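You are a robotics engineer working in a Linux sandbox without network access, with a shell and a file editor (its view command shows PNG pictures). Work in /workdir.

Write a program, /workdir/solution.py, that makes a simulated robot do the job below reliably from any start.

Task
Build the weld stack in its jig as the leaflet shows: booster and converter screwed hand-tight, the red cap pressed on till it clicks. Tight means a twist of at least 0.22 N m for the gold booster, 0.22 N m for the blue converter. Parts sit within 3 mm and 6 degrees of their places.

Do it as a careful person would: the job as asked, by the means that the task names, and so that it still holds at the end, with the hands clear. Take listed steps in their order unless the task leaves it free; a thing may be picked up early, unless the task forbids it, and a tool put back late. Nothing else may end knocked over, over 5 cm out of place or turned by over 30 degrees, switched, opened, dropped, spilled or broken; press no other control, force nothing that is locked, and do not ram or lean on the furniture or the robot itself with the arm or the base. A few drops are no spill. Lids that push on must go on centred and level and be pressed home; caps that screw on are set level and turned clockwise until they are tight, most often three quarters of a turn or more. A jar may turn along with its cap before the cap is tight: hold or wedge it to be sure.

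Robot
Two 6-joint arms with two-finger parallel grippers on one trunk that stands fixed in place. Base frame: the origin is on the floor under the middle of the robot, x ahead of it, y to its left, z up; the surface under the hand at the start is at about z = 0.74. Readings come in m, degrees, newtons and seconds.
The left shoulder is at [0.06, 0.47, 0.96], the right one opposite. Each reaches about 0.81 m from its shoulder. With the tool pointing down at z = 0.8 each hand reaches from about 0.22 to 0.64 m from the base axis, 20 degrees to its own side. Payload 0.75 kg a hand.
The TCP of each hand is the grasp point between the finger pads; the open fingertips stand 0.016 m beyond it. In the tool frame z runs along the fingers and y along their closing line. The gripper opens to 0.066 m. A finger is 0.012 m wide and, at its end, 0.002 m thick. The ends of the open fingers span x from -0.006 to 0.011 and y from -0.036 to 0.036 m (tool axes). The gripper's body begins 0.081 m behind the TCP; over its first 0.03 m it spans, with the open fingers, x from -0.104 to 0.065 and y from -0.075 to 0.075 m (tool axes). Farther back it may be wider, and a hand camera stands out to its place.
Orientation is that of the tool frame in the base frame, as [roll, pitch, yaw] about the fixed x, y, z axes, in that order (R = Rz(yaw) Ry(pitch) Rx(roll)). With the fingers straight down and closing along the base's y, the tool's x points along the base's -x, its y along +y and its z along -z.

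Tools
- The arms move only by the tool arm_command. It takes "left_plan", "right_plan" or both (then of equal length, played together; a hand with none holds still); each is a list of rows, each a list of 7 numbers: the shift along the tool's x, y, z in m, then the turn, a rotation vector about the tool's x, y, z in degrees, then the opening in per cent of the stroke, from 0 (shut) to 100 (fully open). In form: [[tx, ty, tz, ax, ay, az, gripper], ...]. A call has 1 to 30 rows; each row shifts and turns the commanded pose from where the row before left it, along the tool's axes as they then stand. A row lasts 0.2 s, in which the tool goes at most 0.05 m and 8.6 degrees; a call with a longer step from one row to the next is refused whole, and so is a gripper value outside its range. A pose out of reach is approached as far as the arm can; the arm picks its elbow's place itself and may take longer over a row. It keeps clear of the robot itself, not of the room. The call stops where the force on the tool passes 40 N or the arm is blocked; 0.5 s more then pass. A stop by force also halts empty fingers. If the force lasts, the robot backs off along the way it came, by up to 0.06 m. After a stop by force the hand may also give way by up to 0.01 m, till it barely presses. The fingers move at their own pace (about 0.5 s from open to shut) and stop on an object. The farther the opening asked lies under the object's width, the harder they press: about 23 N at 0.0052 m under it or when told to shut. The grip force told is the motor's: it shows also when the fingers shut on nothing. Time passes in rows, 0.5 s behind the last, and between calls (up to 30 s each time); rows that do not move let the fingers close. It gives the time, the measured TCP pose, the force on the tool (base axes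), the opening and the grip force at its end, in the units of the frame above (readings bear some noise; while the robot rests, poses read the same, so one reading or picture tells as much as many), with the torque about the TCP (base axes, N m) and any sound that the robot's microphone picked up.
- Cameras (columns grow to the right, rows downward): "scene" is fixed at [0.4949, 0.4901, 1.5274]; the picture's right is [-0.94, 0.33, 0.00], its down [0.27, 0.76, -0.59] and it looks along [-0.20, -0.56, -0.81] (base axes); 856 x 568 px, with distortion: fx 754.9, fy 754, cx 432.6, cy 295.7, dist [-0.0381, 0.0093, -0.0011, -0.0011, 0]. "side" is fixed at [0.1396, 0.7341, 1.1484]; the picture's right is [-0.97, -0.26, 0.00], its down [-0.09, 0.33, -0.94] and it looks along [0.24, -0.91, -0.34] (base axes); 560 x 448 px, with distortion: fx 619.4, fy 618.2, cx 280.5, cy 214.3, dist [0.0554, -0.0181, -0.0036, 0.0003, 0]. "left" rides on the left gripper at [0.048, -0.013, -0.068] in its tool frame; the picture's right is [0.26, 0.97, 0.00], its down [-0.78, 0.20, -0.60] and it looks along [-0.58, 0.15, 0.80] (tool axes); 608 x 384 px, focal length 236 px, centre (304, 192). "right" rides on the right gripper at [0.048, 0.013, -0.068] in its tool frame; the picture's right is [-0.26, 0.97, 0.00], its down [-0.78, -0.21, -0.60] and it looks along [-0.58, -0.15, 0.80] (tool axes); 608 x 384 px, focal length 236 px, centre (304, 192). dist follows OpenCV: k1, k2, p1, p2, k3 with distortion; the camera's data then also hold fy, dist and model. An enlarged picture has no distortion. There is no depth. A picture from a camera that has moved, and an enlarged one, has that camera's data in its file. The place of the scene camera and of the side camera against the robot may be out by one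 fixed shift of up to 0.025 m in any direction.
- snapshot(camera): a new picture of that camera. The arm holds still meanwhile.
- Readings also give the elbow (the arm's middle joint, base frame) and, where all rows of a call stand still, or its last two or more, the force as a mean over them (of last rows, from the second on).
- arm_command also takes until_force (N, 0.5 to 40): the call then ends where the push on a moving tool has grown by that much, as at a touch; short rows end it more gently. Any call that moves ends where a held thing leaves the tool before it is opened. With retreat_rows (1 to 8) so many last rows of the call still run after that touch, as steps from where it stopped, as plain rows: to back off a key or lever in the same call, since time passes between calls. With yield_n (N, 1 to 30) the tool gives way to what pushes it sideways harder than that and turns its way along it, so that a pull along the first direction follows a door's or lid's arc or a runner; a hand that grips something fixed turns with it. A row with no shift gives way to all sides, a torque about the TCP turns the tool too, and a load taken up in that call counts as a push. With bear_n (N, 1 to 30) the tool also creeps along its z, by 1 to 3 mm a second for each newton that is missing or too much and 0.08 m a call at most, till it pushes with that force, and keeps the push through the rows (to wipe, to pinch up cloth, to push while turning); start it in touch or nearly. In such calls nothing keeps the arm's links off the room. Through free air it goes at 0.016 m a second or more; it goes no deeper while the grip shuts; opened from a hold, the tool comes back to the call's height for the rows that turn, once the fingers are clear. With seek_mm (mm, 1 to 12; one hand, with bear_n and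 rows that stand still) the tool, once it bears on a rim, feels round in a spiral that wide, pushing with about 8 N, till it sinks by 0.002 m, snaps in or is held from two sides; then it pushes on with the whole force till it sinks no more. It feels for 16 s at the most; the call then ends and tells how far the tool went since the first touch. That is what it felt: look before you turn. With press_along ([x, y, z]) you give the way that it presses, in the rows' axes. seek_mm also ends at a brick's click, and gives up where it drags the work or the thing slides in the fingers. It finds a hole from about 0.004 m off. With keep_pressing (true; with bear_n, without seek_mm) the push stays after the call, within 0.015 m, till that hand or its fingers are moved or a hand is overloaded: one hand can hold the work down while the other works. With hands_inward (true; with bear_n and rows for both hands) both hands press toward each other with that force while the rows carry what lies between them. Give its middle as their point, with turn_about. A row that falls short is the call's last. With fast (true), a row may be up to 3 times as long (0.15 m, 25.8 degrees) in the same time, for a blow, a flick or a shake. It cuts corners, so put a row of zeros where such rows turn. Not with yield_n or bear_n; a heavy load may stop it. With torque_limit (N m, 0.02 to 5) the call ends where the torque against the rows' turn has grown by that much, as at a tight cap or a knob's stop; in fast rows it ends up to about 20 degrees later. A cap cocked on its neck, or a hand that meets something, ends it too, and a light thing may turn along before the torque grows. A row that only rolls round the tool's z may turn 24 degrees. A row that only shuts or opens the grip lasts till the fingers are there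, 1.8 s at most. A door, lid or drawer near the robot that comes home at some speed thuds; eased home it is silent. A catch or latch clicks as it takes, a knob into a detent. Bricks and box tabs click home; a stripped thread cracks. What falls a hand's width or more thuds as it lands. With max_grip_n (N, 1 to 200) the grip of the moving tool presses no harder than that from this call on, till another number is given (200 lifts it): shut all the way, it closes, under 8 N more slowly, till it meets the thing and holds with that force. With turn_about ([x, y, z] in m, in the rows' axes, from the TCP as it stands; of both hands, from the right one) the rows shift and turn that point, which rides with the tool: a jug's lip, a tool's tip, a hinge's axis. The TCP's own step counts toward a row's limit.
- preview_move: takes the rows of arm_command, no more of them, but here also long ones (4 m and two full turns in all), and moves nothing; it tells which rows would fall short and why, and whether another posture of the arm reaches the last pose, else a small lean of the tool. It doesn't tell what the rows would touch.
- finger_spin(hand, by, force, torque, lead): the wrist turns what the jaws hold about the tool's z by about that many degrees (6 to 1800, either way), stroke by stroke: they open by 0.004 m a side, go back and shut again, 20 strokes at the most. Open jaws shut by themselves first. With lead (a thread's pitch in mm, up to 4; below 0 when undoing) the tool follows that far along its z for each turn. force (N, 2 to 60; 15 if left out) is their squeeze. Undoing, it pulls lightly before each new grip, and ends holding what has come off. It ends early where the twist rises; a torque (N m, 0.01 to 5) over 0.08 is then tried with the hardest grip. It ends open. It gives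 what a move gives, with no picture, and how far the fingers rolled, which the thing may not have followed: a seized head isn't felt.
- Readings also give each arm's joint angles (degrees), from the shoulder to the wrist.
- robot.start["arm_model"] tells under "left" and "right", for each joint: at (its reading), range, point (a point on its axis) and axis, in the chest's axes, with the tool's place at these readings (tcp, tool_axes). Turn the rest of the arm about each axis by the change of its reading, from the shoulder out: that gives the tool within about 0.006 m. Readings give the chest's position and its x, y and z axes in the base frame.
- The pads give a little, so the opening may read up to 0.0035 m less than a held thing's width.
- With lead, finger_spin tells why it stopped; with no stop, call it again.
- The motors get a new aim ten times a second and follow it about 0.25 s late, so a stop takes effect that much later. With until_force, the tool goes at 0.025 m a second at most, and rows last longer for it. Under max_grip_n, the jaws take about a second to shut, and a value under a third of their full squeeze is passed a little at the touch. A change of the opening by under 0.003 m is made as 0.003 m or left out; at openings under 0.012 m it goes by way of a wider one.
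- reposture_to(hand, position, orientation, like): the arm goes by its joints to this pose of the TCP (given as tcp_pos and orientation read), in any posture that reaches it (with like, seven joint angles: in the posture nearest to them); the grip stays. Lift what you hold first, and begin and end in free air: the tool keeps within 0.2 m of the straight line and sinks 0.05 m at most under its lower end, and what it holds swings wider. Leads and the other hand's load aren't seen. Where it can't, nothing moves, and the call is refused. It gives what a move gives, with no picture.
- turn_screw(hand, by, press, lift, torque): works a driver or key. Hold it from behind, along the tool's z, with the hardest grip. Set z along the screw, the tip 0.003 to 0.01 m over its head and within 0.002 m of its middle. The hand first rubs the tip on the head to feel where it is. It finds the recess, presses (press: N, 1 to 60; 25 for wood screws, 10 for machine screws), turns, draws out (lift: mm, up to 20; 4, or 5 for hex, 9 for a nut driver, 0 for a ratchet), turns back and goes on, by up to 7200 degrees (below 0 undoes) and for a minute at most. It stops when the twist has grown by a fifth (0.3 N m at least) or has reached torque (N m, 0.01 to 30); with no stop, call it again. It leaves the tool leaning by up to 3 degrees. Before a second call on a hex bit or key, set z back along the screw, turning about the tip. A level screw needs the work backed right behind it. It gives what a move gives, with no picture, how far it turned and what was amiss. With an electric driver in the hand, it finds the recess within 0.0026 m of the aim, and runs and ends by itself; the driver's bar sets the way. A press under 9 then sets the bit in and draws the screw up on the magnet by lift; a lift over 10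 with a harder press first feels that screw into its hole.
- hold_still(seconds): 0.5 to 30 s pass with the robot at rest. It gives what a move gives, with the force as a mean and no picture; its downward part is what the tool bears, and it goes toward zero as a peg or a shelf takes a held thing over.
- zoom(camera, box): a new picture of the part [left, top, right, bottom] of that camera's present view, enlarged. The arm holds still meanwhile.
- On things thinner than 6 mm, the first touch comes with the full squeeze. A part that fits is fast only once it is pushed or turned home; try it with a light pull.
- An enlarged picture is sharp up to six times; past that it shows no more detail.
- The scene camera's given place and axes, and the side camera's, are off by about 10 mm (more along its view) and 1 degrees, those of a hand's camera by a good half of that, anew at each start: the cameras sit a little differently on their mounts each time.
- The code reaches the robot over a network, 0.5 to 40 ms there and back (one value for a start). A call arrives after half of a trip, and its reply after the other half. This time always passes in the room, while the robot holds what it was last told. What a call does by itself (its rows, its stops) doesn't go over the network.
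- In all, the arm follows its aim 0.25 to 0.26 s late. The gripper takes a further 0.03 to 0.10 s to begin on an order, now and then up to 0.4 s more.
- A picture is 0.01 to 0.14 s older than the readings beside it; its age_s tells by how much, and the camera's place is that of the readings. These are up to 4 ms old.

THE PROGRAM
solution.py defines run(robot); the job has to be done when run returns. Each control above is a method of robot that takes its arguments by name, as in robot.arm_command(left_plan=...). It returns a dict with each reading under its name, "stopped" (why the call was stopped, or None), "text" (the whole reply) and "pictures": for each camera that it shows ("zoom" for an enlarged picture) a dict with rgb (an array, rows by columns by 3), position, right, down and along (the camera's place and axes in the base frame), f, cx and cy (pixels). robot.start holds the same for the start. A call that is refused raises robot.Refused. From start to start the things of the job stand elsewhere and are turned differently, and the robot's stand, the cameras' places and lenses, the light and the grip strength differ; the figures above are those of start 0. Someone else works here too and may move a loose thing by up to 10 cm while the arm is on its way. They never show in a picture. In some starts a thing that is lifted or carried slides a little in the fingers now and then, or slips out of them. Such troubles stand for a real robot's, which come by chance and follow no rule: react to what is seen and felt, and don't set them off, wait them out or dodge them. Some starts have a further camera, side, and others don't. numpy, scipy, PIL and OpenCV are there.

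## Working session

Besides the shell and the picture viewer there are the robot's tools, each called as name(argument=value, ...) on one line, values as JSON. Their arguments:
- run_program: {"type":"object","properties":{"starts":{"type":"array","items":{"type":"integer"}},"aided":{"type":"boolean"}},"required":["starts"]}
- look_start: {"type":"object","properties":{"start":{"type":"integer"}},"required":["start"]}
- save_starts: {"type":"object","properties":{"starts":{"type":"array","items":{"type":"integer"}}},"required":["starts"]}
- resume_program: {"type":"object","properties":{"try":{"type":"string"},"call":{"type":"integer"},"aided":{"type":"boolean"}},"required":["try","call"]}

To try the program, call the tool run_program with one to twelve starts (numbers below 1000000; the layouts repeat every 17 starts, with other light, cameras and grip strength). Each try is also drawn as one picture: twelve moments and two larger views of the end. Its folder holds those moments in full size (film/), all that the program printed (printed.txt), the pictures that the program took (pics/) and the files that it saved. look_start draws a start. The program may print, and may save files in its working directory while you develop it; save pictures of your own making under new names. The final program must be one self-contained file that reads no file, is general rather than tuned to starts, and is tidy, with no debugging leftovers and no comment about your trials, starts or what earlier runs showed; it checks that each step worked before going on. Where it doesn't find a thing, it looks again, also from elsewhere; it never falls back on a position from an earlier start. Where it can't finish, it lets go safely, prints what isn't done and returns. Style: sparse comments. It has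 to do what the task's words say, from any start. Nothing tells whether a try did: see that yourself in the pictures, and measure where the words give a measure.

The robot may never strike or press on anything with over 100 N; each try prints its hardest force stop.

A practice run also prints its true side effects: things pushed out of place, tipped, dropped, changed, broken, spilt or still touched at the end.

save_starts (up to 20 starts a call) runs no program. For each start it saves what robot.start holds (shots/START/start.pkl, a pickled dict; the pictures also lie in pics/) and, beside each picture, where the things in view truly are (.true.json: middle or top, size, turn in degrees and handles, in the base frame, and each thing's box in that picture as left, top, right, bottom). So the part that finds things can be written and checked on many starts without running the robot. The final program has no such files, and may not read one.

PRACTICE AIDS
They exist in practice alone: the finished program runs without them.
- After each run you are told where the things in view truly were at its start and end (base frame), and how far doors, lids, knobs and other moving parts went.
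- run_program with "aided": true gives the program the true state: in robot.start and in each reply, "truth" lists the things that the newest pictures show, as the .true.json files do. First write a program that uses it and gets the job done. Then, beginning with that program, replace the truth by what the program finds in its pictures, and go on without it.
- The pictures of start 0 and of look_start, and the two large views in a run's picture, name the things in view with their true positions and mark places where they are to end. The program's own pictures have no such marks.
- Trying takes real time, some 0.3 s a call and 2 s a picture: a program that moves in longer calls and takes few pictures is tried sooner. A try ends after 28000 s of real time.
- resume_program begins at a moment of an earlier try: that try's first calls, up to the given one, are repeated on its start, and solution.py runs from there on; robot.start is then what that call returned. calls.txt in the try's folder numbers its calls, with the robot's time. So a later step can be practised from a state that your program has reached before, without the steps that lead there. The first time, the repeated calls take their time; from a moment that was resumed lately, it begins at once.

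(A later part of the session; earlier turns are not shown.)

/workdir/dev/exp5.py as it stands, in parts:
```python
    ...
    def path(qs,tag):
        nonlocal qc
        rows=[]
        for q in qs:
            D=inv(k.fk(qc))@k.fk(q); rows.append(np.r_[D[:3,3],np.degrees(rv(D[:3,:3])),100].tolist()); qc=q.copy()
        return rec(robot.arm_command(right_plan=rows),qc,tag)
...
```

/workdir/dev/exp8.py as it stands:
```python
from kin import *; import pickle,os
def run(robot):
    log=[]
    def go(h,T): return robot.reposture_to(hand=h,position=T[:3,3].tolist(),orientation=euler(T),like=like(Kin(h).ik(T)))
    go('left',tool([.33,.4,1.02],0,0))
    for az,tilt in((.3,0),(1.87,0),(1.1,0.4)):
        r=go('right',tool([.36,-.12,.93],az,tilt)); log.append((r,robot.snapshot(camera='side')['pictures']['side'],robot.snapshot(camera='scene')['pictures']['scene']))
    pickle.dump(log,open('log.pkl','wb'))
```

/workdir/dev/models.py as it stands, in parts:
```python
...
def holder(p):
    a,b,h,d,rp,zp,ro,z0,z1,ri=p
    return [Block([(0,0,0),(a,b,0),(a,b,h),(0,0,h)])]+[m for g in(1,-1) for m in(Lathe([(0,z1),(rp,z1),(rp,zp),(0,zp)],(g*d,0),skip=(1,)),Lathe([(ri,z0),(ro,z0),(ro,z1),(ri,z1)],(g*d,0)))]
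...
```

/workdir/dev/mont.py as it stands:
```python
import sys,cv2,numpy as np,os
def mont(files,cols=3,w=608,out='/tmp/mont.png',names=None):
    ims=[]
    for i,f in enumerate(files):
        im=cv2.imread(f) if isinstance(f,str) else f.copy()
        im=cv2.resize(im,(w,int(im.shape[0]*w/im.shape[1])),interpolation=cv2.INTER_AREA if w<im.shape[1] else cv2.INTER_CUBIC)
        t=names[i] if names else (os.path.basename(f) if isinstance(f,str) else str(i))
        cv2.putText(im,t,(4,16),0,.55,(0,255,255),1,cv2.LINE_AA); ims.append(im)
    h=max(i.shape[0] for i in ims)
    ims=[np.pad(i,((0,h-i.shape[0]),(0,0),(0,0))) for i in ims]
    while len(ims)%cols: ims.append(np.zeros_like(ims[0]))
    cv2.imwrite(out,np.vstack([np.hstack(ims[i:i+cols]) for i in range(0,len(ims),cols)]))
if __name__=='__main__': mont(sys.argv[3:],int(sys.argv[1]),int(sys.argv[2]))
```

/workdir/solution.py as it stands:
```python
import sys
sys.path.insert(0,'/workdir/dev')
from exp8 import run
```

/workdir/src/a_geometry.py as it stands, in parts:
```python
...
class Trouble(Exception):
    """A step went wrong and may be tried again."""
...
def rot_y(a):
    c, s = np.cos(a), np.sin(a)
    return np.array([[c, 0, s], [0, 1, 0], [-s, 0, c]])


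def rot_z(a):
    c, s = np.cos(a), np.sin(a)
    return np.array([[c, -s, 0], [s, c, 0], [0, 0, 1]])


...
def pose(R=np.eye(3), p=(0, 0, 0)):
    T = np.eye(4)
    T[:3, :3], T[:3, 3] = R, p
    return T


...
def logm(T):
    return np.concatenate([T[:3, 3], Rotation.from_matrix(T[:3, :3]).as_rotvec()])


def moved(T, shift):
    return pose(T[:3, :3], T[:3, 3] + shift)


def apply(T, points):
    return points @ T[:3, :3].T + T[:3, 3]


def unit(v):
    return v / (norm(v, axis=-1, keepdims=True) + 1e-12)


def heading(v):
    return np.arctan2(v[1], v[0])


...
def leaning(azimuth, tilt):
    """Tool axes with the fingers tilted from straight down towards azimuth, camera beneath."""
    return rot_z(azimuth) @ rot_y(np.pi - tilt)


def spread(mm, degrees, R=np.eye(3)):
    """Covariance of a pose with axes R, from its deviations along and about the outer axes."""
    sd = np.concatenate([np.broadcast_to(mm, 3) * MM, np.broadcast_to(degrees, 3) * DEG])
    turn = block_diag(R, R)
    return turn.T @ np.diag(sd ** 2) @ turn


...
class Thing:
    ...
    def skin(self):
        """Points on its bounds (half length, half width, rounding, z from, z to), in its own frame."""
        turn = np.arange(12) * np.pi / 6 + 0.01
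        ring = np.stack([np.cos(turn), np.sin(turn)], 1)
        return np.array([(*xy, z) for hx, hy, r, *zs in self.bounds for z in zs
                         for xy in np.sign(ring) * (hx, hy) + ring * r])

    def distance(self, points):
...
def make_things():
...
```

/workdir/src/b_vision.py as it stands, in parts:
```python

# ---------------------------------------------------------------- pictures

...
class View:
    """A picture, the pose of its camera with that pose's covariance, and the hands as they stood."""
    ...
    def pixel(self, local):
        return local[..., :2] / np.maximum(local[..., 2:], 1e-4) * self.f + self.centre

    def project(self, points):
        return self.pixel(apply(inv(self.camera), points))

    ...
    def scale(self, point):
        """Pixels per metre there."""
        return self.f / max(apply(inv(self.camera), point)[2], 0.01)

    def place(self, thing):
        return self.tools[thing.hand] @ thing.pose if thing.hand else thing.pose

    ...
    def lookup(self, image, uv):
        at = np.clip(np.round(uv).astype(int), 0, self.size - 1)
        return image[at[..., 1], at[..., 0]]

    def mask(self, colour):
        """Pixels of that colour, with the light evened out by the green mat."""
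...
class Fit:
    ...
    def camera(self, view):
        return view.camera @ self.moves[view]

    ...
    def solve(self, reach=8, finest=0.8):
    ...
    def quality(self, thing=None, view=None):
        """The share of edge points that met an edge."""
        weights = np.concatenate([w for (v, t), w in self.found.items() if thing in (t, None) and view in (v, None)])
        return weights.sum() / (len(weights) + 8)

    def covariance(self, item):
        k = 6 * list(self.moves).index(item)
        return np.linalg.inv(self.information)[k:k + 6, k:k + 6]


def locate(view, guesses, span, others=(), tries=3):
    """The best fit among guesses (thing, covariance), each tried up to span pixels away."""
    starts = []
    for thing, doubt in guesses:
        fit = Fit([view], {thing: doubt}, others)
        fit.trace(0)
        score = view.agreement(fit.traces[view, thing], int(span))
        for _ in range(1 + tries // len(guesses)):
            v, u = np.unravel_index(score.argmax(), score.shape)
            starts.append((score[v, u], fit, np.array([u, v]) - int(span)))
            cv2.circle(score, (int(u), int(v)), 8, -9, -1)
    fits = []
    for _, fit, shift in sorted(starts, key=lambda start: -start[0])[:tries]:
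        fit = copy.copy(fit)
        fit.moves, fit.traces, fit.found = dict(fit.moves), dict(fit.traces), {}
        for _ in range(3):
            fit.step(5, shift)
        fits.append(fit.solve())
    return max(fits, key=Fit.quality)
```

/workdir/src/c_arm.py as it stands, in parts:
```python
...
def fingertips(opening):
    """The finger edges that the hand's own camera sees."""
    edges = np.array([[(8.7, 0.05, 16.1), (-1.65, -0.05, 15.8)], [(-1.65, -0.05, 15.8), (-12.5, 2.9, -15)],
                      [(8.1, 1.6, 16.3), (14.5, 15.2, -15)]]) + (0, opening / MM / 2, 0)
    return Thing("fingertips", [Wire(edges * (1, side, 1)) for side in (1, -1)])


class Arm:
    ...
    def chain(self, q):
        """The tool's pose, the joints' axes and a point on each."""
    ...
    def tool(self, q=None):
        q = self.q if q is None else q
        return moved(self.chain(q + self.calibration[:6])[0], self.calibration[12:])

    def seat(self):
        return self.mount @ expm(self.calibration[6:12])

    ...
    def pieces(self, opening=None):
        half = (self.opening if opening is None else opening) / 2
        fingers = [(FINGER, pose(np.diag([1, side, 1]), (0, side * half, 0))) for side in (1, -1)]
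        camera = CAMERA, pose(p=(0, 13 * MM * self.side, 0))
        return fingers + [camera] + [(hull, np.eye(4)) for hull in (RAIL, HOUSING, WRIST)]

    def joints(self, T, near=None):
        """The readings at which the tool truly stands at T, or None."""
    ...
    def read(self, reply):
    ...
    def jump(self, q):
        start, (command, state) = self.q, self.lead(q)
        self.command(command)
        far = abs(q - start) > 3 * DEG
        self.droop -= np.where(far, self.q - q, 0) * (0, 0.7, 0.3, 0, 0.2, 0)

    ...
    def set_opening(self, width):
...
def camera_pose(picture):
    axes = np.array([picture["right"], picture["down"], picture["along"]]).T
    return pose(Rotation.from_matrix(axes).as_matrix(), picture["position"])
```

```bash
cd /workdir/src; cat > d_cell.py <<'E'


# ---------------------------------------------------------------- the work place

PLATFORM_FRONT, PLATFORM_TOP = 0.195, 0.838
LEAFLET_LEAN = 30 * DEG
CELL = 3 * MM
GRID = np.stack(np.meshgrid(np.arange(0.15, 0.8, CELL), np.arange(-0.62, 0.62, CELL), indexing="ij"), -1)
ON_TABLE = (25, 25, 0.2), (0.2, 0.2, 25)


def disc_mean(image, outer, inner=0):
    n = int(outer / CELL) + 1
    radius = np.hypot(*np.ogrid[-n:n + 1, -n:n + 1]) * CELL
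    kernel = ((radius <= outer) & (radius >= inner)).astype(np.float32)
    return cv2.filter2D(image.astype(np.float32), -1, kernel / kernel.sum())


class Cell:
    """Both arms, the cameras and what is known of the things."""

    def __init__(self, robot):
        self.robot = robot
        self.arms = [Arm(robot, "right"), Arm(robot, "left")]
        (self.jig, self.horn, self.booster, self.converter, self.ring, self.cap, self.washers, self.holder,
         self.leaflet) = make_things()
        self.things = [self.jig, self.holder, self.horn, self.booster, self.converter, self.ring, self.cap,
                       *self.washers]
        self.built = []
        self.floor = TABLE + 0.09
        self.scene = camera_pose(robot.start["pictures"]["scene"])
        self.sightings, self.overview = [], []

    def other(self, arm):
        return self.arms[arm is self.arms[0]]

    def nearest(self, point):
        return sorted(self.arms, key=lambda arm: norm((point - arm.shoulder)[:2]))

    def known(self, *without):
        return [thing for thing in self.things if thing.pose is not None and thing not in without]

    def held(self, arm):
        return [thing for thing in self.things if thing.hand == arm.name]

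    # ------------------------------------------------------------ keeping clear

    def body(self, arm, q, opening=None):
        """Points on the hand and the forearm, and the room that each needs."""
        points = np.vstack([apply(T, hull.points) for hull, T in arm.pieces(opening)])
        room = np.clip((10 * MM - points[:, 2]) * 0.08, 0, 8 * MM)
        _, _, (*_, elbow, wrist, _, _) = arm.chain(q)
        return (np.vstack([apply(arm.tool(q), points), np.linspace(elbow, wrist, 6)]),
                np.append(room, np.full(6, 45 * MM)))

    def clearance(self, arm, q, opening=None, ignore=(), load=(), alone=False):
        """The gap between this arm, with the load's points (tool frame), and everything else."""
        points, room = self.body(arm, q, opening)
        if len(load):
            points, room = np.vstack([points, apply(arm.tool(q), load)]), np.append(room, np.zeros(len(load)))
        gaps = [points[:, 2] - self.floor,
                np.maximum(points[:, 0] - PLATFORM_FRONT, points[:, 2] - PLATFORM_TOP) - 5 * MM]
        if self.leaflet.pose is not None:
            gaps.append(self.leaflet.distance(points) - 5 * MM)
        gap = (np.min(gaps, 0) - room).min()
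        for thing in self.known(*ignore):
            if not thing.hand:
                near = norm(points - thing.middle(), axis=1) - thing.size - room < gap
                if near.any():
                    gap = min(gap, (thing.distance(points[near]) - room[near]).min())
        if not alone:
            others, their_room = self.body(self.other(arm), self.other(arm).q)
            apart = norm(points[::3, None] - others[::3], axis=2) - room[::3, None] - their_room[::3]
            gap = min(gap, apart.min() - 20 * MM)
        return gap

    def load(self, arm):
        return np.vstack([apply(thing.pose, thing.skin()) for thing in self.held(arm)] + [np.zeros((0, 3))])

    def travel(self, arm, goal):
        """Moves by the joints, over whatever is in the way."""
        load = self.load(arm)

        def gap(q):
            return self.clearance(arm, q, load=load)

        def free(a, b):
            length = abs((b - a) * (0.7, 0.7, 0.5, 0.2, 0.25, 0.1)).sum()
            ends = gap(a) - 3 * MM, gap(b) - 3 * MM
            for t in np.linspace(0, 1, 3 + int(length / 0.03))[1:-1]:
                if gap(a + t * (b - a)) < min(22 * MM, ends[0] + 0.1 * t * length, ends[1] + 0.1 * (1 - t) * length):
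                    return False
            return True

        raised = np.array([0, -DEG, 0, 0, 0, 0])
        lifts = itertools.product((0, 7, 16, 30), repeat=2)
        for first, last in sorted(lifts, key=sum):
            route = [arm.q] + [q + raised * lift for q, lift in ((arm.q, first), (goal, last)) if lift] + [goal]
            if all(gap(q) > 15 * MM for q in route[1:-1]) and all(free(a, b) for a, b in zip(route, route[1:])):
                for q in route[1:]:
                    arm.jump(q)
                return
        raise Trouble(f"no free way for the {arm.name} arm")

    # ------------------------------------------------------------ looking

    def shoot(self, arm, target=None, half=None):
        """A picture of that hand's camera, enlarged to half this size around the target if one is given."""
        for each in self.arms:
            each.read(reply) if each is not self.arms[0] else each.read(reply := self.robot.hold_still(seconds=0.5))
        if target is None:
            picture = self.robot.snapshot(camera=arm.name)["pictures"][arm.name]
        else:
            f, centre, size = arm.lens
            local = apply(inv(arm.camera()), target)
            span = size / size[1] * np.clip(f * half / max(local[2], 0.03), size[1] / 12, size[1] / 2)
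            middle = np.clip(local[:2] / max(local[2], 0.03) * f + centre, span, size - span)
            box = np.concatenate([middle - span, middle + span]).round().astype(int)
            picture = self.robot.zoom(camera=arm.name, box=box.tolist())["pictures"]["zoom"]
        return View(picture, arm.camera(), spread(0.7, 0.15), self.arms)

    def vantage(self, arm, target, distance, swing, tilt, roll=0):
        """Joints for a look at the target, as near as can be to this distance and these angles (degrees)."""
        sight = arm.seat() @ pose(p=unit(np.array([0, -0.5, 1])))
        changes = itertools.product((0, 8, -8, 16, -16, 26), (0, 12, -12, 25, -25), (0, 0.04, 0.08, 0.13))
        for lean, turn, back in sorted(changes, key=lambda c: abs(c[0]) + 0.6 * abs(c[1]) + 200 * c[2]):
            azimuth = heading(target - arm.shoulder) + (swing + turn) * DEG * arm.side
            R = leaning(azimuth, (tilt + lean) * DEG) @ rot_z(roll * DEG * arm.side)
            eye = arm.seat()[:3, 3]
            q = arm.joints(pose(R, target - R @ (eye + (sight[:3, 3] - eye) * (distance + back))))
            if q is not None and self.clearance(arm, q) > 20 * MM:
                return q
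        raise Trouble(f"the {arm.name} hand can't get a view")

    def look(self, arm, target, half, *where):
        self.travel(arm, self.vantage(arm, target, *where))
        return self.shoot(arm, target, half)

    def park(self, arm, aside=0.0, ahead=0.0):
        """High up on its own side, looking over the table."""
        T = pose(leaning(arm.side * 25 * DEG, 22 * DEG), (0.24 + ahead, -arm.side * (0.27 + aside), 1.09))
        if norm(arm.tool()[:3, 3] - T[:3, 3]) > 0.03:
            self.travel(arm, arm.joints(T))

    # ------------------------------------------------------------ calibration

    def calibrate(self):
        for arm in self.arms:
            arm.set_opening(STROKE)
            self.park(arm)
        for arm in self.arms:
            self.sight_fingers(arm)
        self.find_jig()
        for arm in self.arms:
            seen = 0
            for where in ((0.3, 0, 30), (0.24, -45, 25), (0.22, 0, 15, 60), (0.22, 50, 22), (0.25, 10, 55),
                          (0.22, -10, 15, -60), (0.3, 25, 40, -30), (0.26, -25, 45, 30)):
                view = self.look(arm, self.jig.middle(), 0.085 if seen > 1 else 0.11, *where)
                view.doubt = spread(10, 1.2) if seen > 3 else spread(12, 3)
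                seen += self.sight_jig(arm, locate(view, [(self.jig, spread(0.01, 0.01))], 80))
            self.park(arm)
            if seen < 5:
                raise Trouble(f"the {arm.name} camera doesn't see the jig well enough")

    def sight_fingers(self, arm):
        view = self.shoot(arm, apply(arm.tool(), UP * 8 * MM), 36 * MM)
        view.doubt = spread(7, 0.7)
        tips = fingertips(arm.opening).at(arm.tool())
        fits = []
        for depth, aside in itertools.product((0, -7, 7), (0, -6, 6)):
            start = copy.copy(view)
            start.camera = view.camera @ pose(p=np.array([aside, 0, depth]) * MM)
            fits.append(locate(start, [(tips, spread(0.01, 0.01))], 80, tries=1))
        fit = max(fits, key=Fit.quality)
        show("fingers", fit)  # dev
        if fit.quality() < 0.5:
            raise Trouble(f"the {arm.name} camera doesn't show its fingers")
        self.add_sighting(arm, fit, None)

    def sight_jig(self, arm, fit):
        show("jig", fit)  # dev
        if fit.quality() < 0.55:
            return False
        self.add_sighting(arm, fit, arm.q)
        return True

    def add_sighting(self, arm, fit, q):
        """Notes where the camera was against the jig (or the fingers, without q) and calibrates anew."""
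        view, thing = fit.views[0], fit.things[0]
        noise = fit.covariance(view) * 3 + (spread(0.05, 0.05) if q is None else spread(0.25, 0.08))
        self.sightings.append((arm, q, inv(fit.seen(view, thing)), np.linalg.cholesky(np.linalg.inv(noise)).T))
        jig = self.jig.pose if self.jig.pose is not None else np.eye(4)
        sd = np.concatenate([np.array([1, 0.5, 0.5, 3, 2, 3]) * DEG, np.full(3, 6 * MM), np.full(3, 0.6 * DEG),
                             np.full(3, 5 * MM)])

        def errors(x):
            self.arms[0].calibration, self.arms[1].calibration = x[:15] * sd, x[15:30] * sd
            frame = pose(rot_z(x[32] * DEG) @ jig[:3, :3], jig[:3, 3] + (x[30] * MM, x[31] * MM, 0))
            if self.jig.pose is not None:
                self.jig.pose = frame
            misses = [weight @ logm(inv(seen) @ (arm.seat() if q is None else inv(frame) @ arm.camera(q)))
                      for arm, q, seen, weight in self.sightings]
            return np.concatenate([x[:30], x[30:] / 100] + [m / (1 + m @ m / 30) ** 0.25 for m in misses])

        start = np.concatenate([arm.calibration / sd for arm in self.arms] + [np.zeros(3)])
        errors(least_squares(errors, start, method="lm", max_nfev=250).x)

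    def find_jig(self):
        for (aside, ahead), arm in itertools.product(((0, 0), (-0.1, 0.05), (0.1, 0.08)), self.arms):
            self.park(arm, aside, ahead)
            for point in self.peaks(self.heat(self.jig, [self.shoot(arm)]))[:2]:
                view = self.shoot(arm, point + UP * 0.01, 0.12)
                view.doubt = spread(10, 3)
                fit = locate(view, self.guesses(self.jig, point), 60, tries=4)
                show("find jig", fit)  # dev
                if fit.quality() > 0.55:
                    self.jig.pose = fit.pose(fit.things[0])
                    self.jig.pose = pose(rot_z(heading(self.jig.pose[:3, 0])), (*self.jig.pose[:2, 3], TABLE))
                    view.camera = self.jig.pose @ inv(fit.seen(view, fit.things[0]))
                    self.sight_jig(arm, Fit([view], {self.jig: spread(0.01, 0.01)}).solve())
                    return
        raise Trouble("the jig isn't to be seen")

    # ------------------------------------------------------------ finding things

    def survey(self, aside=0.0, ahead=0.0):
        """New pictures of the whole table."""
        for arm in self.arms:
            self.park(arm, aside, ahead)
        self.overview = [self.shoot(arm) for arm in self.arms]
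        picture = self.robot.snapshot(camera="scene")["pictures"]["scene"]
        view = View(picture, self.scene, spread(18, 1), self.arms)
        fit = locate(view, [(self.jig, spread(0.01, 0.01))], 60, self.known(self.jig))
        show("scene", fit)  # dev
        if fit.quality() > 0.5:
            view.camera = fit.camera(view)
            self.overview.append(view)

    def uncovered(self, view, things):
        """The pixels that neither these things nor the hands cover."""
        clouds = [apply(T, hull.points) for hull, T in view.hands]
        clouds += [apply(inv(view.camera) @ view.place(thing), thing.skin()) for thing in things]
        free = np.zeros(view.size[::-1], np.uint8)
        free[2:-2, 2:-2] = 1
        for cloud in clouds:
            uv = view.pixel(cloud[cloud[:, 2] > 4 * MM])
            if len(uv) > 2:
                outline = cv2.convexHull(np.clip(uv, -5000, 5000).astype(np.int32))
                cv2.fillConvexPoly(free, outline, 0)
                cv2.polylines(free, [outline], True, 0, 3)
        return free > 0

    def heat(self, thing, views):
        """For each place on the table, how much the colours there look like that thing."""
        cover = [t for t in (self.jig, self.leaflet, *self.built) if t.pose is not None]
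        if thing.colour == "copper":
            cover.append(self.holder)
        radius = 0.8 * thing.radius + 2 * MM
        rim = 1.25 * thing.size + 6 * MM
        z = TABLE + (thing.height - 3 * MM if thing.colour == "grey" else min(thing.height / 2, 22 * MM))
        total, weight = 0, 0
        for view in views:
            uv = view.project(np.dstack([GRID, np.full(GRID.shape[:2], z)]))
            free = view.lookup(self.uncovered(view, cover), uv)
            colour, mat = (view.lookup(view.mask(name), uv) & free for name in (thing.colour, "mat"))
            around = disc_mean(free, rim + 12 * MM, rim) + 0.05
            score = disc_mean(colour, radius) - 0.7 * disc_mean(colour, rim + 12 * MM, rim) / around
            total += np.maximum(score, 0) * np.clip(2.5 * disc_mean(mat, rim + 12 * MM, rim) / around, 0, 1)
            weight += disc_mean(free, radius)
        return total / np.maximum(weight, 1)

    @staticmethod
    def peaks(heat):
        heat, points = heat.astype(np.float32), []
        while len(points) < 3 and heat.max() > 0.1:
            i, j = np.unravel_index(heat.argmax(), heat.shape)
            points.append(np.append(GRID[i, j], TABLE))
            cv2.circle(heat, (int(j), int(i)), int(0.04 / CELL), 0, -1)
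        return points

    @staticmethod
    def guesses(thing, point):
        """The ways that the thing may rest with its middle over the point."""
        guesses = []
        for rest in thing.rests:
            round_one = abs(rest[2, 2]) > 0.99 and not thing.turn
            for yaw in range(0, 1 if round_one else thing.turn if rest[2, 2] > 0.99 else 360, 12):
                T = pose(rot_z(yaw * DEG)) @ rest
                T = moved(T, (*(point - thing.middle(T))[:2], TABLE))
                guesses.append((thing.at(T), spread(*ON_TABLE, T[:3, :3])))
        return guesses

    def coloured(self, view, thing):
        """The share of the thing's middle part in the picture that has its colour."""
        middle = thing.middle(view.place(thing))
        points = middle + 0.8 * (apply(view.place(thing), thing.skin()) - middle)
        uv = view.project(points)
        free = view.lookup(self.uncovered(view, []), uv)
        return view.lookup(view.mask(thing.colour), uv)[free].sum() / (free.sum() + 1)

    def inspect(self, thing, point):
        """Looks closely for the thing near that point; notes its pose if it is there."""
        target = point + UP * min(thing.height / 2, 0.03)
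        for arm, swing in zip(self.nearest(point), (0, 10)):
            try:
                view = self.look(arm, target, thing.size + 0.035, 0.24, swing, 22)
            except Trouble:
                continue
            fit = locate(view, self.guesses(thing, point), 25 * MM * view.scale(target), self.known(thing), tries=5)
            found = thing.at(fit.pose(fit.things[0]))
            show(f"inspect {thing.name} colour {self.coloured(view, found):.2f}", fit)  # dev
            if fit.quality() > 0.45 and self.coloured(view, found) > 0.25:
                thing.pose = found.pose
                return True
            self.park(arm)
        return False

    def find(self, thing):
        thing.pose = thing.hand = None
        for where in (None, (0, 0), (-0.12, 0.08), (0.12, 0.06)):
            if where:
                self.survey(*where)
            if any(self.inspect(thing, point) for point in self.peaks(self.heat(thing, self.overview))):
                return
        raise Trouble(f"the {thing.name} isn't to be seen")

    def find_leaflet(self):
        """Fits the leaflet's foot: paper just behind it, and mat before and beside it."""
        across = np.linspace(-0.2, 0.2, 11)
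        slope = np.tan(LEAFLET_LEAN)
        paper = np.array([(z * slope, y, z) for z in (0.008, 0.02) for y in across]
                         + [(z * slope, y, z) for z in (0.05, 0.1, 0.15) for y in (-0.203, 0.203)])
        bare = np.array([(x, y, 0) for x in (-0.006, -0.02) for y in across]
                        + [(z * slope, y, z) for z in (0.02, 0.05, 0.1, 0.15) for y in (-0.22, 0.22)])
        free = [self.uncovered(view, []) for view in self.overview]
        best = np.array([0.65, 0, 0])
        for span in ((0.16, 0.3, 0.15), (0.02, 0.04, 0.06), (0.006, 0.012, 0.02)):
            tries = best + np.array(list(itertools.product(*(np.linspace(-s, s, n) for s, n in zip(span, (25, 21, 7))))))
            turns = Rotation.from_euler("z", tries[:, 2]).as_matrix()
            score = 0
            for points, sign in ((paper, 1), (bare, -1)):
                world = np.einsum("nij,kj->nki", turns, points) + (tries * (1, 1, 0) + UP * TABLE)[:, None]
                for view, usable in zip(self.overview, free):
                    vote = (view.mask("paper") * 1.0 - view.mask("mat")) * usable
                    score += sign * view.lookup(vote, view.project(world)).sum(1)
            best = tries[score.argmax()]
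        note("leaflet", best, score.max())  # dev
        self.leaflet.pose = pose(rot_z(best[2]) @ rot_y(LEAFLET_LEAN), (*best[:2], TABLE)) @ pose(p=(0.1, 0, 0))

    def find_all(self):
        self.survey()
        self.find_leaflet()
        for thing in (self.holder, self.ring, self.horn, self.cap, self.booster, self.converter):
            self.find(thing)
        for washer, x in zip(self.washers, (29, -29)):
            washer.pose = self.holder.pose @ pose(p=(x * MM, 0, 15 * MM))
        self.floor = TABLE
E
cat > z_dev.py <<'E'


# ---------------------------------------------------------------- development only
import os, pickle, time, sys
np.set_printoptions(precision=4, suppress=True, linewidth=200)
CALLS = [0]
CLOCK = [0.0]
TRUTH = [None]


def note(*words):
    print(f"[{CALLS[0]} {CLOCK[0]:.0f}s]", *words, flush=True)


def show(label, fit):
    os.makedirs("dbg", exist_ok=True)
    for n, view in enumerate(fit.views):
        im = np.ascontiguousarray(view.rgb[:, :, ::-1])
        for (v, thing), trace in fit.traces.items():
            if v is view:
                uv = view.pixel(apply(fit.seen(view, thing), trace.points))
                for p, w in zip(uv, fit.found[v, thing]):
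                    cv2.circle(im, tuple(np.round(p * 8).astype(int).tolist()), 7, (255, 0, 255) if w < .5 else (0, 255, 0), -1, cv2.LINE_AA, 3)
        text = " ".join(f"{t.name[:6]} {fit.quality(t, view):.2f}" for t in fit.things)
        cv2.putText(im, label + " | " + text, (4, im.shape[0] - 8), 0, .5, (0, 255, 255), 1, cv2.LINE_AA)
        cv2.imwrite(f"dbg/{CALLS[0]:04d}_{n}_{label.split()[0]}.png", im)
    note(label, "|", " ; ".join(" ".join(f"{t.name} {fit.quality(t, view):.2f}" for t in fit.things) for view in fit.views))


class Counting:
    def __init__(self, robot):
        self.inner, self.start, self.Refused = robot, robot.start, robot.Refused
        TRUTH[0] = robot.start.get("truth")

    def __getattr__(self, name):
        def call(**options):
            CALLS[0] += 1
            reply = getattr(self.inner, name)(**options)
            CLOCK[0] = reply.get("time", CLOCK[0])
            TRUTH[0] = reply.get("truth", TRUTH[0])
            return reply
        return call


def checkpoint(job, label):
    robot = job.robot
    views = job.overview
    for item in [job, *job.arms]:
        item.robot = None
    state = dict(job.__dict__)
    sys.modules["weld"] = type(sys)("weld")
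    for cls in (Arm, Thing, Lathe, Block, Wire, Hull, View):
        cls.__module__ = "weld"
        setattr(sys.modules["weld"], cls.__name__, cls)
    pickle.dump(state, open(f"ck_{CALLS[0]}.pkl", "wb"))
    for item in [job, *job.arms]:
        item.robot = robot
    note("CHECKPOINT", label, CALLS[0])


def restore(cls, robot, path):
    sys.modules["weld"] = type(sys)("weld")
    for c in (Arm, Thing, Lathe, Block, Wire, Hull, View):
        setattr(sys.modules["weld"], c.__name__, c)
    job = cls.__new__(cls)
    job.__dict__.update(pickle.load(open(path, "rb")))
    for item in [job, *job.arms]:
        item.robot = robot
    CALLS[0] = int(path.split("_")[-1][:-4])
    return job
E
cat > /workdir/build.py <<'E'
import sys,glob,re
main=sys.argv[1] if len(sys.argv)>1 else None
src=''.join(open(f).read() for f in sorted(glob.glob('/workdir/src/[a-m]_*.py')))
if main=='final':
    src+=open('/workdir/src/n_run.py').read()
    src=''.join(l for l in src.splitlines(True) if not l.rstrip().endswith('# dev'))
else:
    src+=open('/workdir/src/z_dev.py').read()+'\n\n'+open(f'/workdir/dev/{main}.py').read()
open('/workdir/solution.py','w').write(src); compile(src,'solution.py','exec'); print(len(src.splitlines()),'lines')
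E
cat > /workdir/dev/t1.py <<'E'
def run(robot):
    t0=time.process_time()
    job=Cell(Counting(robot))
    job.calibrate()
    for arm in job.arms: note(arm.name,(arm.calibration[:6]/DEG).round(2),(arm.calibration[6:9]/MM).round(1),(arm.calibration[9:12]/DEG).round(2),(arm.calibration[12:]/MM).round(1))
    for arm,q,seen,w in job.sightings:
        e=logm(inv(seen)@(arm.seat() if q is None else inv(job.jig.pose)@arm.camera(q))); note(arm.name,(e[:3]/MM).round(1),(e[3:]/DEG).round(2),'chi %.1f'%norm(w@e))
    note('cpu',time.process_time()-t0)
    job.find_all()
    for t in job.things: note(t.name,t.middle(),round(heading(t.pose[:3,0 if t.pose[2,2]>.9 else 2])/DEG))
    note('cpu',time.process_time()-t0)
    checkpoint(job,'found')
E
cd /workdir; python3 - <<'E'
s=open('src/d_cell.py').read()
s=s.replace("""        for each in self.arms:
            each.read(reply) if each is not self.arms[0] else each.read(reply := self.robot.hold_still(seconds=0.5))
""","""        reply = self.robot.hold_still(seconds=0.5)
        for each in self.arms:
            each.read(reply)
""")
open('src/d_cell.py','w').write(s)
E
python3 build.py t1
```

```text
1178 lines
```

run_program(starts=[0])

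```text
start 0: the program crashed; ended at 44 s after 43 calls; force stops 0; side effects: none; picture: runs/014_start0/film.png
truly, at the start (base frame, m): silver horn middle [0.361, 0.04, 0.778], turned 89.0 degrees; copper washer middle [0.545, 0.14, 0.756], turned -84.0 degrees; black mounting ring middle [0.323, 0.185, 0.747], turned 24.0 degrees; copper washer middle [0.551, 0.082, 0.756], turned -84.0 degrees; gold booster middle [0.548, -0.131, 0.761], turned -93.0 degrees; blue converter middle [0.45, -0.147, 0.761], turned 111.0 degrees; red dust cap middle [0.361, -0.085, 0.748], turned 89.0 degrees; washer holder middle [0.548, 0.111, 0.749], turned -84.0 degrees; leaflet middle [0.71, -0.041, 0.873], turned -87.0 degrees
truly, at the end (base frame, m): silver horn middle [0.361, 0.04, 0.778], turned 89.0 degrees; copper washer middle [0.545, 0.14, 0.756], turned -84.0 degrees; black mounting ring middle [0.323, 0.185, 0.747], turned 24.0 degrees; copper washer middle [0.551, 0.082, 0.756], turned -84.0 degrees; gold booster middle [0.548, -0.131, 0.761], turned -93.0 degrees; blue converter middle [0.45, -0.147, 0.761], turned 111.0 degrees; red dust cap middle [0.361, -0.085, 0.748], turned 89.0 degrees
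[8 8s] fingers | fingertips 0.82
[10 9s] fingers | fingertips 0.81
[16 13s] find jig | jig 0.75
[16 13s] jig | jig 0.75
[19 16s] jig | jig 0.34
[22 19s] jig | jig 0.38
[25 21s] jig | jig 0.37
[28 24s] jig | jig 0.44
[32 29s] jig | jig 0.35
[35 33s] jig | jig 0.48
[38 36s] jig | jig 0.41
[42 42s] jig | jig 0.39
Traceback (most recent call last):
  File "solution.py", line 1170, in run
    job.calibrate()
    ~~~~~~~~~~~~~^^
  File "solution.py", line 900, in calibrate
    raise Trouble(f"the {arm.name} camera doesn't see the jig well enough")
<run_path>.Trouble: the right camera doesn't see the jig well enough
```

```bash
cd /workdir; python3 dev/mont.py 3 560 $(ls runs/014_start0/dbg/*.png | head -9)
```

```text
(no output)
```

View /tmp/mont.png

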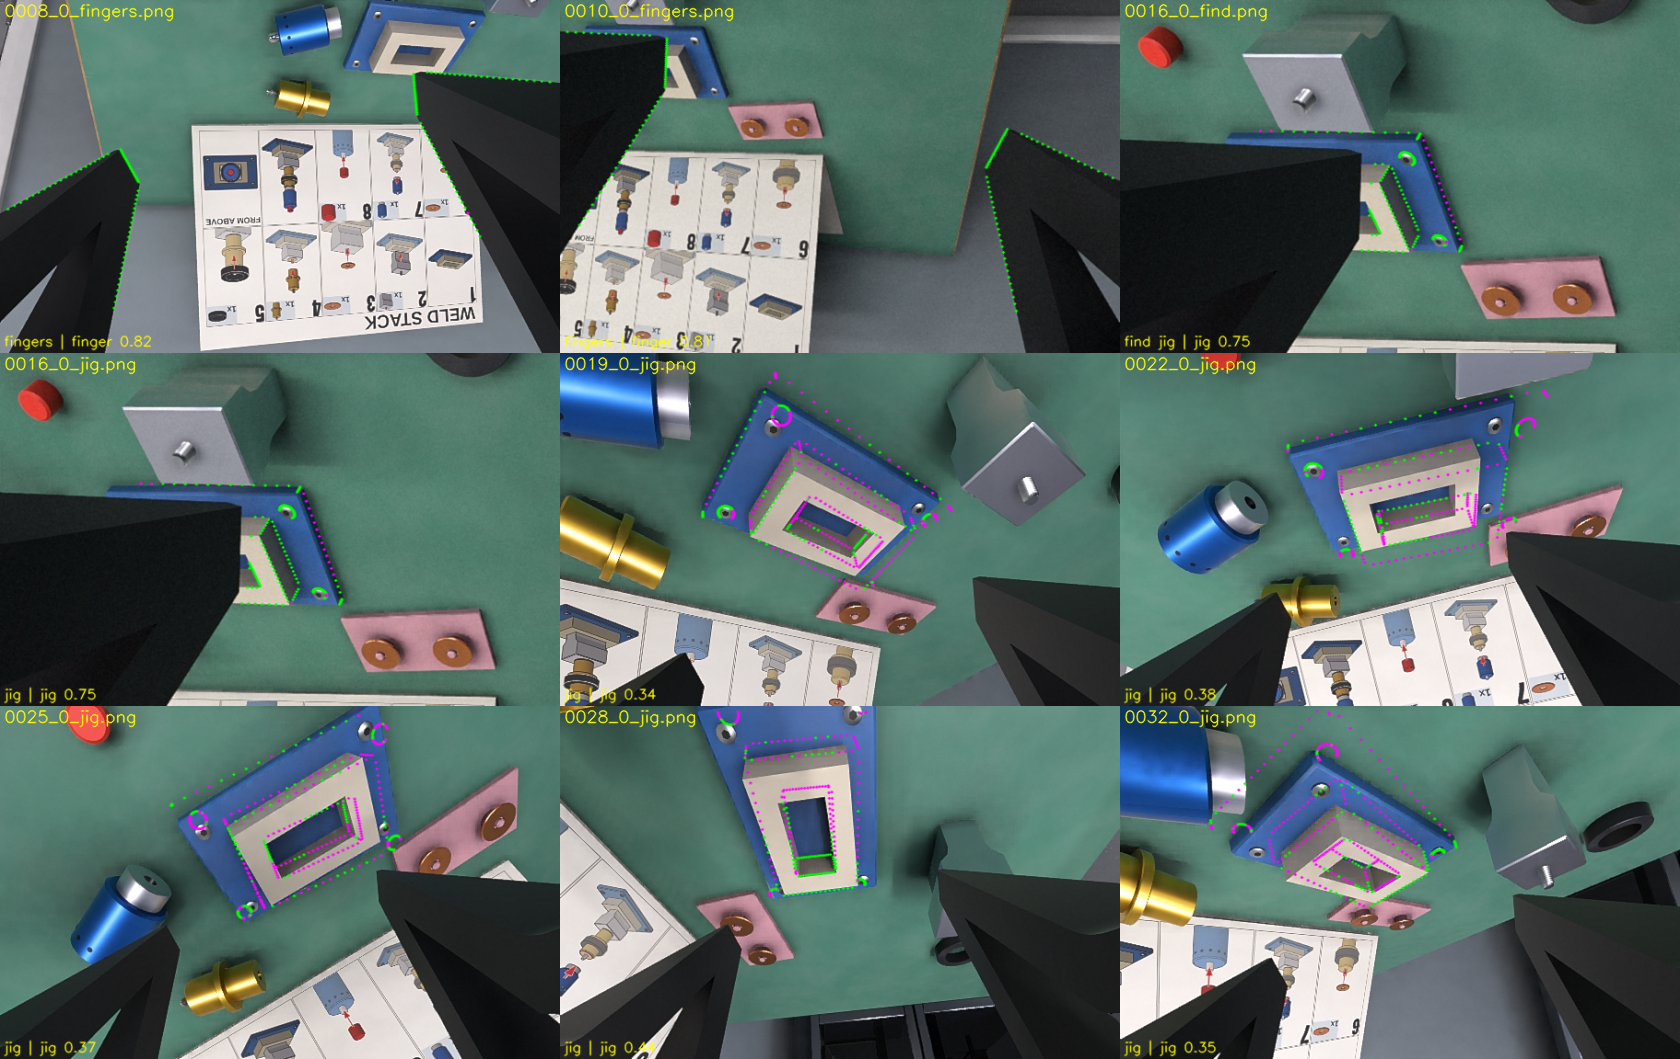

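```bash
cd /workdir; python3 - <<'E'
s=open('src/d_cell.py').read()
s=s.replace("""        T = pose(leaning(arm.side * 25 * DEG, 22 * DEG), (0.24 + ahead, -arm.side * (0.27 + aside), 1.09))
""","""        T = pose(leaning(arm.side * 6 * DEG, 21 * DEG), (0.17 + ahead, -arm.side * (0.21 + aside), 1.18))
""")
s=s.replace("""                view.doubt = spread(10, 1.2) if seen > 3 else spread(12, 3)
                seen += self.sight_jig(arm, locate(view, [(self.jig, spread(0.01, 0.01))], 80))
""","""                view.doubt = spread(12, 3)
                offsets = itertools.product((0, -4, 4, -8, 8), (0, -14, 14)) if seen < 3 else [(0, 0)]
                guesses = [(self.jig.at(self.jig.pose @ pose(rot_z(yaw * DEG), UP * z * MM)), FIXED) for yaw, z in offsets]
                seen += self.sight_jig(arm, locate(view, guesses, 100))
""")
s=s.replace("spread(0.01, 0.01)","FIXED").replace("ON_TABLE =","FIXED = spread(0.01, 0.01)\nON_TABLE =")
s=s.replace("""        for (aside, ahead), arm in itertools.product(((0, 0), (-0.1, 0.05), (0.1, 0.08)), self.arms):
            self.park(arm, aside, ahead)
            for point in self.peaks(self.heat(self.jig, [self.shoot(arm)]))[:2]:
                view = self.shoot(arm, point + UP * 0.01, 0.12)
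""","""        for (aside, ahead), arm in itertools.product(((0, 0), (-0.05, 0.12), (0.15, 0.08)), self.arms):
            self.park(arm, aside, ahead)
            for point in self.peaks(self.heat(self.jig, [self.shoot(arm)]))[:2]:
                view = self.look(arm, point + UP * 0.01, 0.14, 0.36, 0, 28)
""").replace("fit = locate(view, self.guesses(self.jig, point), 60, tries=4)","fit = locate(view, self.guesses(self.jig, point), 100, tries=4)")
s=s.replace("for where in (None, (0, 0), (-0.12, 0.08), (0.12, 0.06)):","for where in (None, (0, 0), (-0.05, 0.12), (0.15, 0.08), (0.05, -0.07)):")
s=s.replace("for where in ((0.3, 0, 30), (0.24, -45, 25)","for where in ((0.28, 15, 30), (0.24, -45, 25)")
open('src/d_cell.py','w').write(s)
s=open('src/b_vision.py').read()
s=s.replace("fits.append(fit.solve())","fits.append(fit.solve(12))")
open('src/b_vision.py','w').write(s)
E
python3 build.py t1
```

```text
1181 lines
```

run_program(starts=[0])

```text
start 0: the program ran to its end; ended at 119 s after 109 calls; force stops 0; side effects: none; picture: runs/015_start0/film.png
truly, at the start (base frame, m): silver horn middle [0.361, 0.04, 0.778], turned 89.0 degrees; copper washer middle [0.545, 0.14, 0.756], turned -84.0 degrees; black mounting ring middle [0.323, 0.185, 0.747], turned 24.0 degrees; copper washer middle [0.551, 0.082, 0.756], turned -84.0 degrees; gold booster middle [0.548, -0.131, 0.761], turned -93.0 degrees; blue converter middle [0.45, -0.147, 0.761], turned 111.0 degrees; red dust cap middle [0.361, -0.085, 0.748], turned 89.0 degrees; washer holder middle [0.548, 0.111, 0.749], turned -84.0 degrees; leaflet middle [0.71, -0.041, 0.873], turned -87.0 degrees
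truly, at the end (base frame, m): silver horn middle [0.361, 0.04, 0.778], turned 89.0 degrees; copper washer middle [0.545, 0.14, 0.756], turned -84.0 degrees; black mounting ring middle [0.323, 0.185, 0.747], turned 24.0 degrees; copper washer middle [0.551, 0.082, 0.756], turned -84.0 degrees; gold booster middle [0.548, -0.131, 0.761], turned -93.0 degrees; blue converter middle [0.45, -0.147, 0.761], turned 111.0 degrees; red dust cap middle [0.361, -0.085, 0.748], turned 89.0 degrees; washer holder middle [0.548, 0.111, 0.749], turned -84.0 degrees; leaflet middle [0.71, -0.041, 0.873], turned -87.0 degrees

[54 57s] jig | jig 0.83
[57 61s] jig | jig 0.82
[60 65s] jig | jig 0.82
[63 69s] jig | jig 0.81
[66 72s] jig | jig 0.80
[70 78s] jig | jig 0.73
[71 80s] right [ 0.41  0.15 -0.29 -0.33 -2.32  0.14] [ 1.3  1.9 -3.6] [0.14 0.06 0.64] [-2.9 -1.  -0.4]
[71 80s] left [-1.47 -0.16  0.1   3.47  1.13  4.69] [1.  5.7 9.2] [ 0.51  0.02 -0.5 ] [2.9 1.  0.4]
[71 80s] right [-0.4  0.3 -0.1] [ 0.16  0.18 -0.02] chi 0.6
[71 80s] left [0.2 0.4 0. ] [ 0.34 -0.08  0.03] chi 0.7
[71 80s] left [ 1.6 -1.1  0.4] [-0.12 -0.21 -0.1 ] chi 0.9
[71 80s] right [ 0.2 -0.4 -0.1] [-0.03 -0.06 -0.06] chi 0.6
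[71 80s] right [-1.7 -0.1 -0.1] [-0.08  0.31  0.19] chi 1.1
[71 80s] right [-0.7 -0.6 -0.2] [-0.21  0.22  0.06] chi 0.9
[71 80s] right [ 1.3  0.  -0. ] [-0.05 -0.24 -0.27] chi 0.8
[71 80s] right [ 0.2  0.2 -0. ] [ 0.06 -0.05 -0.06] chi 0.5
[71 80s] right [ 0.8 -0.2  0.2] [-0.02 -0.12 -0.03] chi 0.9
[71 80s] right [-0.   0.2  0.1] [ 0.01 -0.04  0.06] chi 0.6
[71 80s] right [-1.1  0.8  0.6] [0.27 0.24 0.14] chi 1.2
[71 80s] left [-0.5 -1.4 -0.1] [-0.31  0.05  0.1 ] chi 1.0
[71 80s] left [ 0.5 -0.5 -0.3] [-0.12 -0.11 -0.03] chi 0.5
[71 80s] left [ 0.6 -0.4 -0.2] [-0.21 -0.16 -0.01] chi 1.0
[71 80s] left [-0.9  0.5 -0.1] [0.1  0.19 0.1 ] chi 0.7
[71 80s] left [-0.1  0.7  0. ] [ 0.16  0.07 -0.  ] chi 0.8
[71 80s] left [-0.6  0.1  0. ] [ 0.01  0.15 -0.  ] chi 0.7
[71 80s] left [ 0.9  0.5 -0. ] [ 0.1  -0.11 -0.18] chi 0.8
[71 80s] left [ 0.6 -0.5 -0.1] [-0.07 -0.15 -0.03] chi 0.7
[71 80s] cpu 7.103315908
[76 82s] scene | jig 0.81
[76 82s] leaflet [ 0.6128 -0.0372  0.0567] 72.0
[79 86s] inspect holder colour 0.96 | holder 0.71
[82 89s] inspect ring colour 0.76 | ring 0.76
[85 91s] inspect horn colour 0.64 | horn 0.70
[88 95s] inspect cap colour 0.00 | cap 0.72
[92 100s] inspect cap colour 0.96 | cap 0.72
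[97 105s] inspect booster colour 0.00 | booster 0.70
[102 111s] inspect booster colour 0.81 | booster 0.78
[105 115s] inspect converter colour 0.00 | converter 0.68
[109 119s] inspect converter colour 0.64 | converter 0.78
[109 119s] jig [ 0.4675 -0.0086  0.755 ] 91
[109 119s] holder [0.5504 0.1121 0.7424] 96
[109 119s] horn [0.3626 0.0404 0.7785] 90
[109 119s] booster [ 0.5513 -0.1285  0.7608] -92
[109 119s] converter [ 0.4536 -0.1452  0.7607] -68
[109 119s] ring [0.324  0.1846 0.747 ] 0
[109 119s] cap [ 0.3634 -0.0839  0.748 ] -13
[109 119s] first washer [0.5472 0.141  0.756 ] 96
[109 119s] second washer [0.5535 0.0833 0.7559] 96
[109 119s] cpu 11.089951827
[109 119s] CHECKPOINT found 109
```

```bash
cd /workdir; python3 dev/mont.py 3 560 $(ls runs/015_start0/dbg/*.png | tail -10) runs/015_start0/pics/07[34]*.png; ls runs/015_start0/pics | tail -30 | grep png
```

```text
073_zoom.png
077_zoom.png
082_zoom.png
086_right.png
088_left.png
089_scene.png
092_zoom.png
096_zoom.png
099_zoom.png
103_zoom.png
108_zoom.png
113_zoom.png
119_zoom.png
123_zoom.png
127_zoom.png
```

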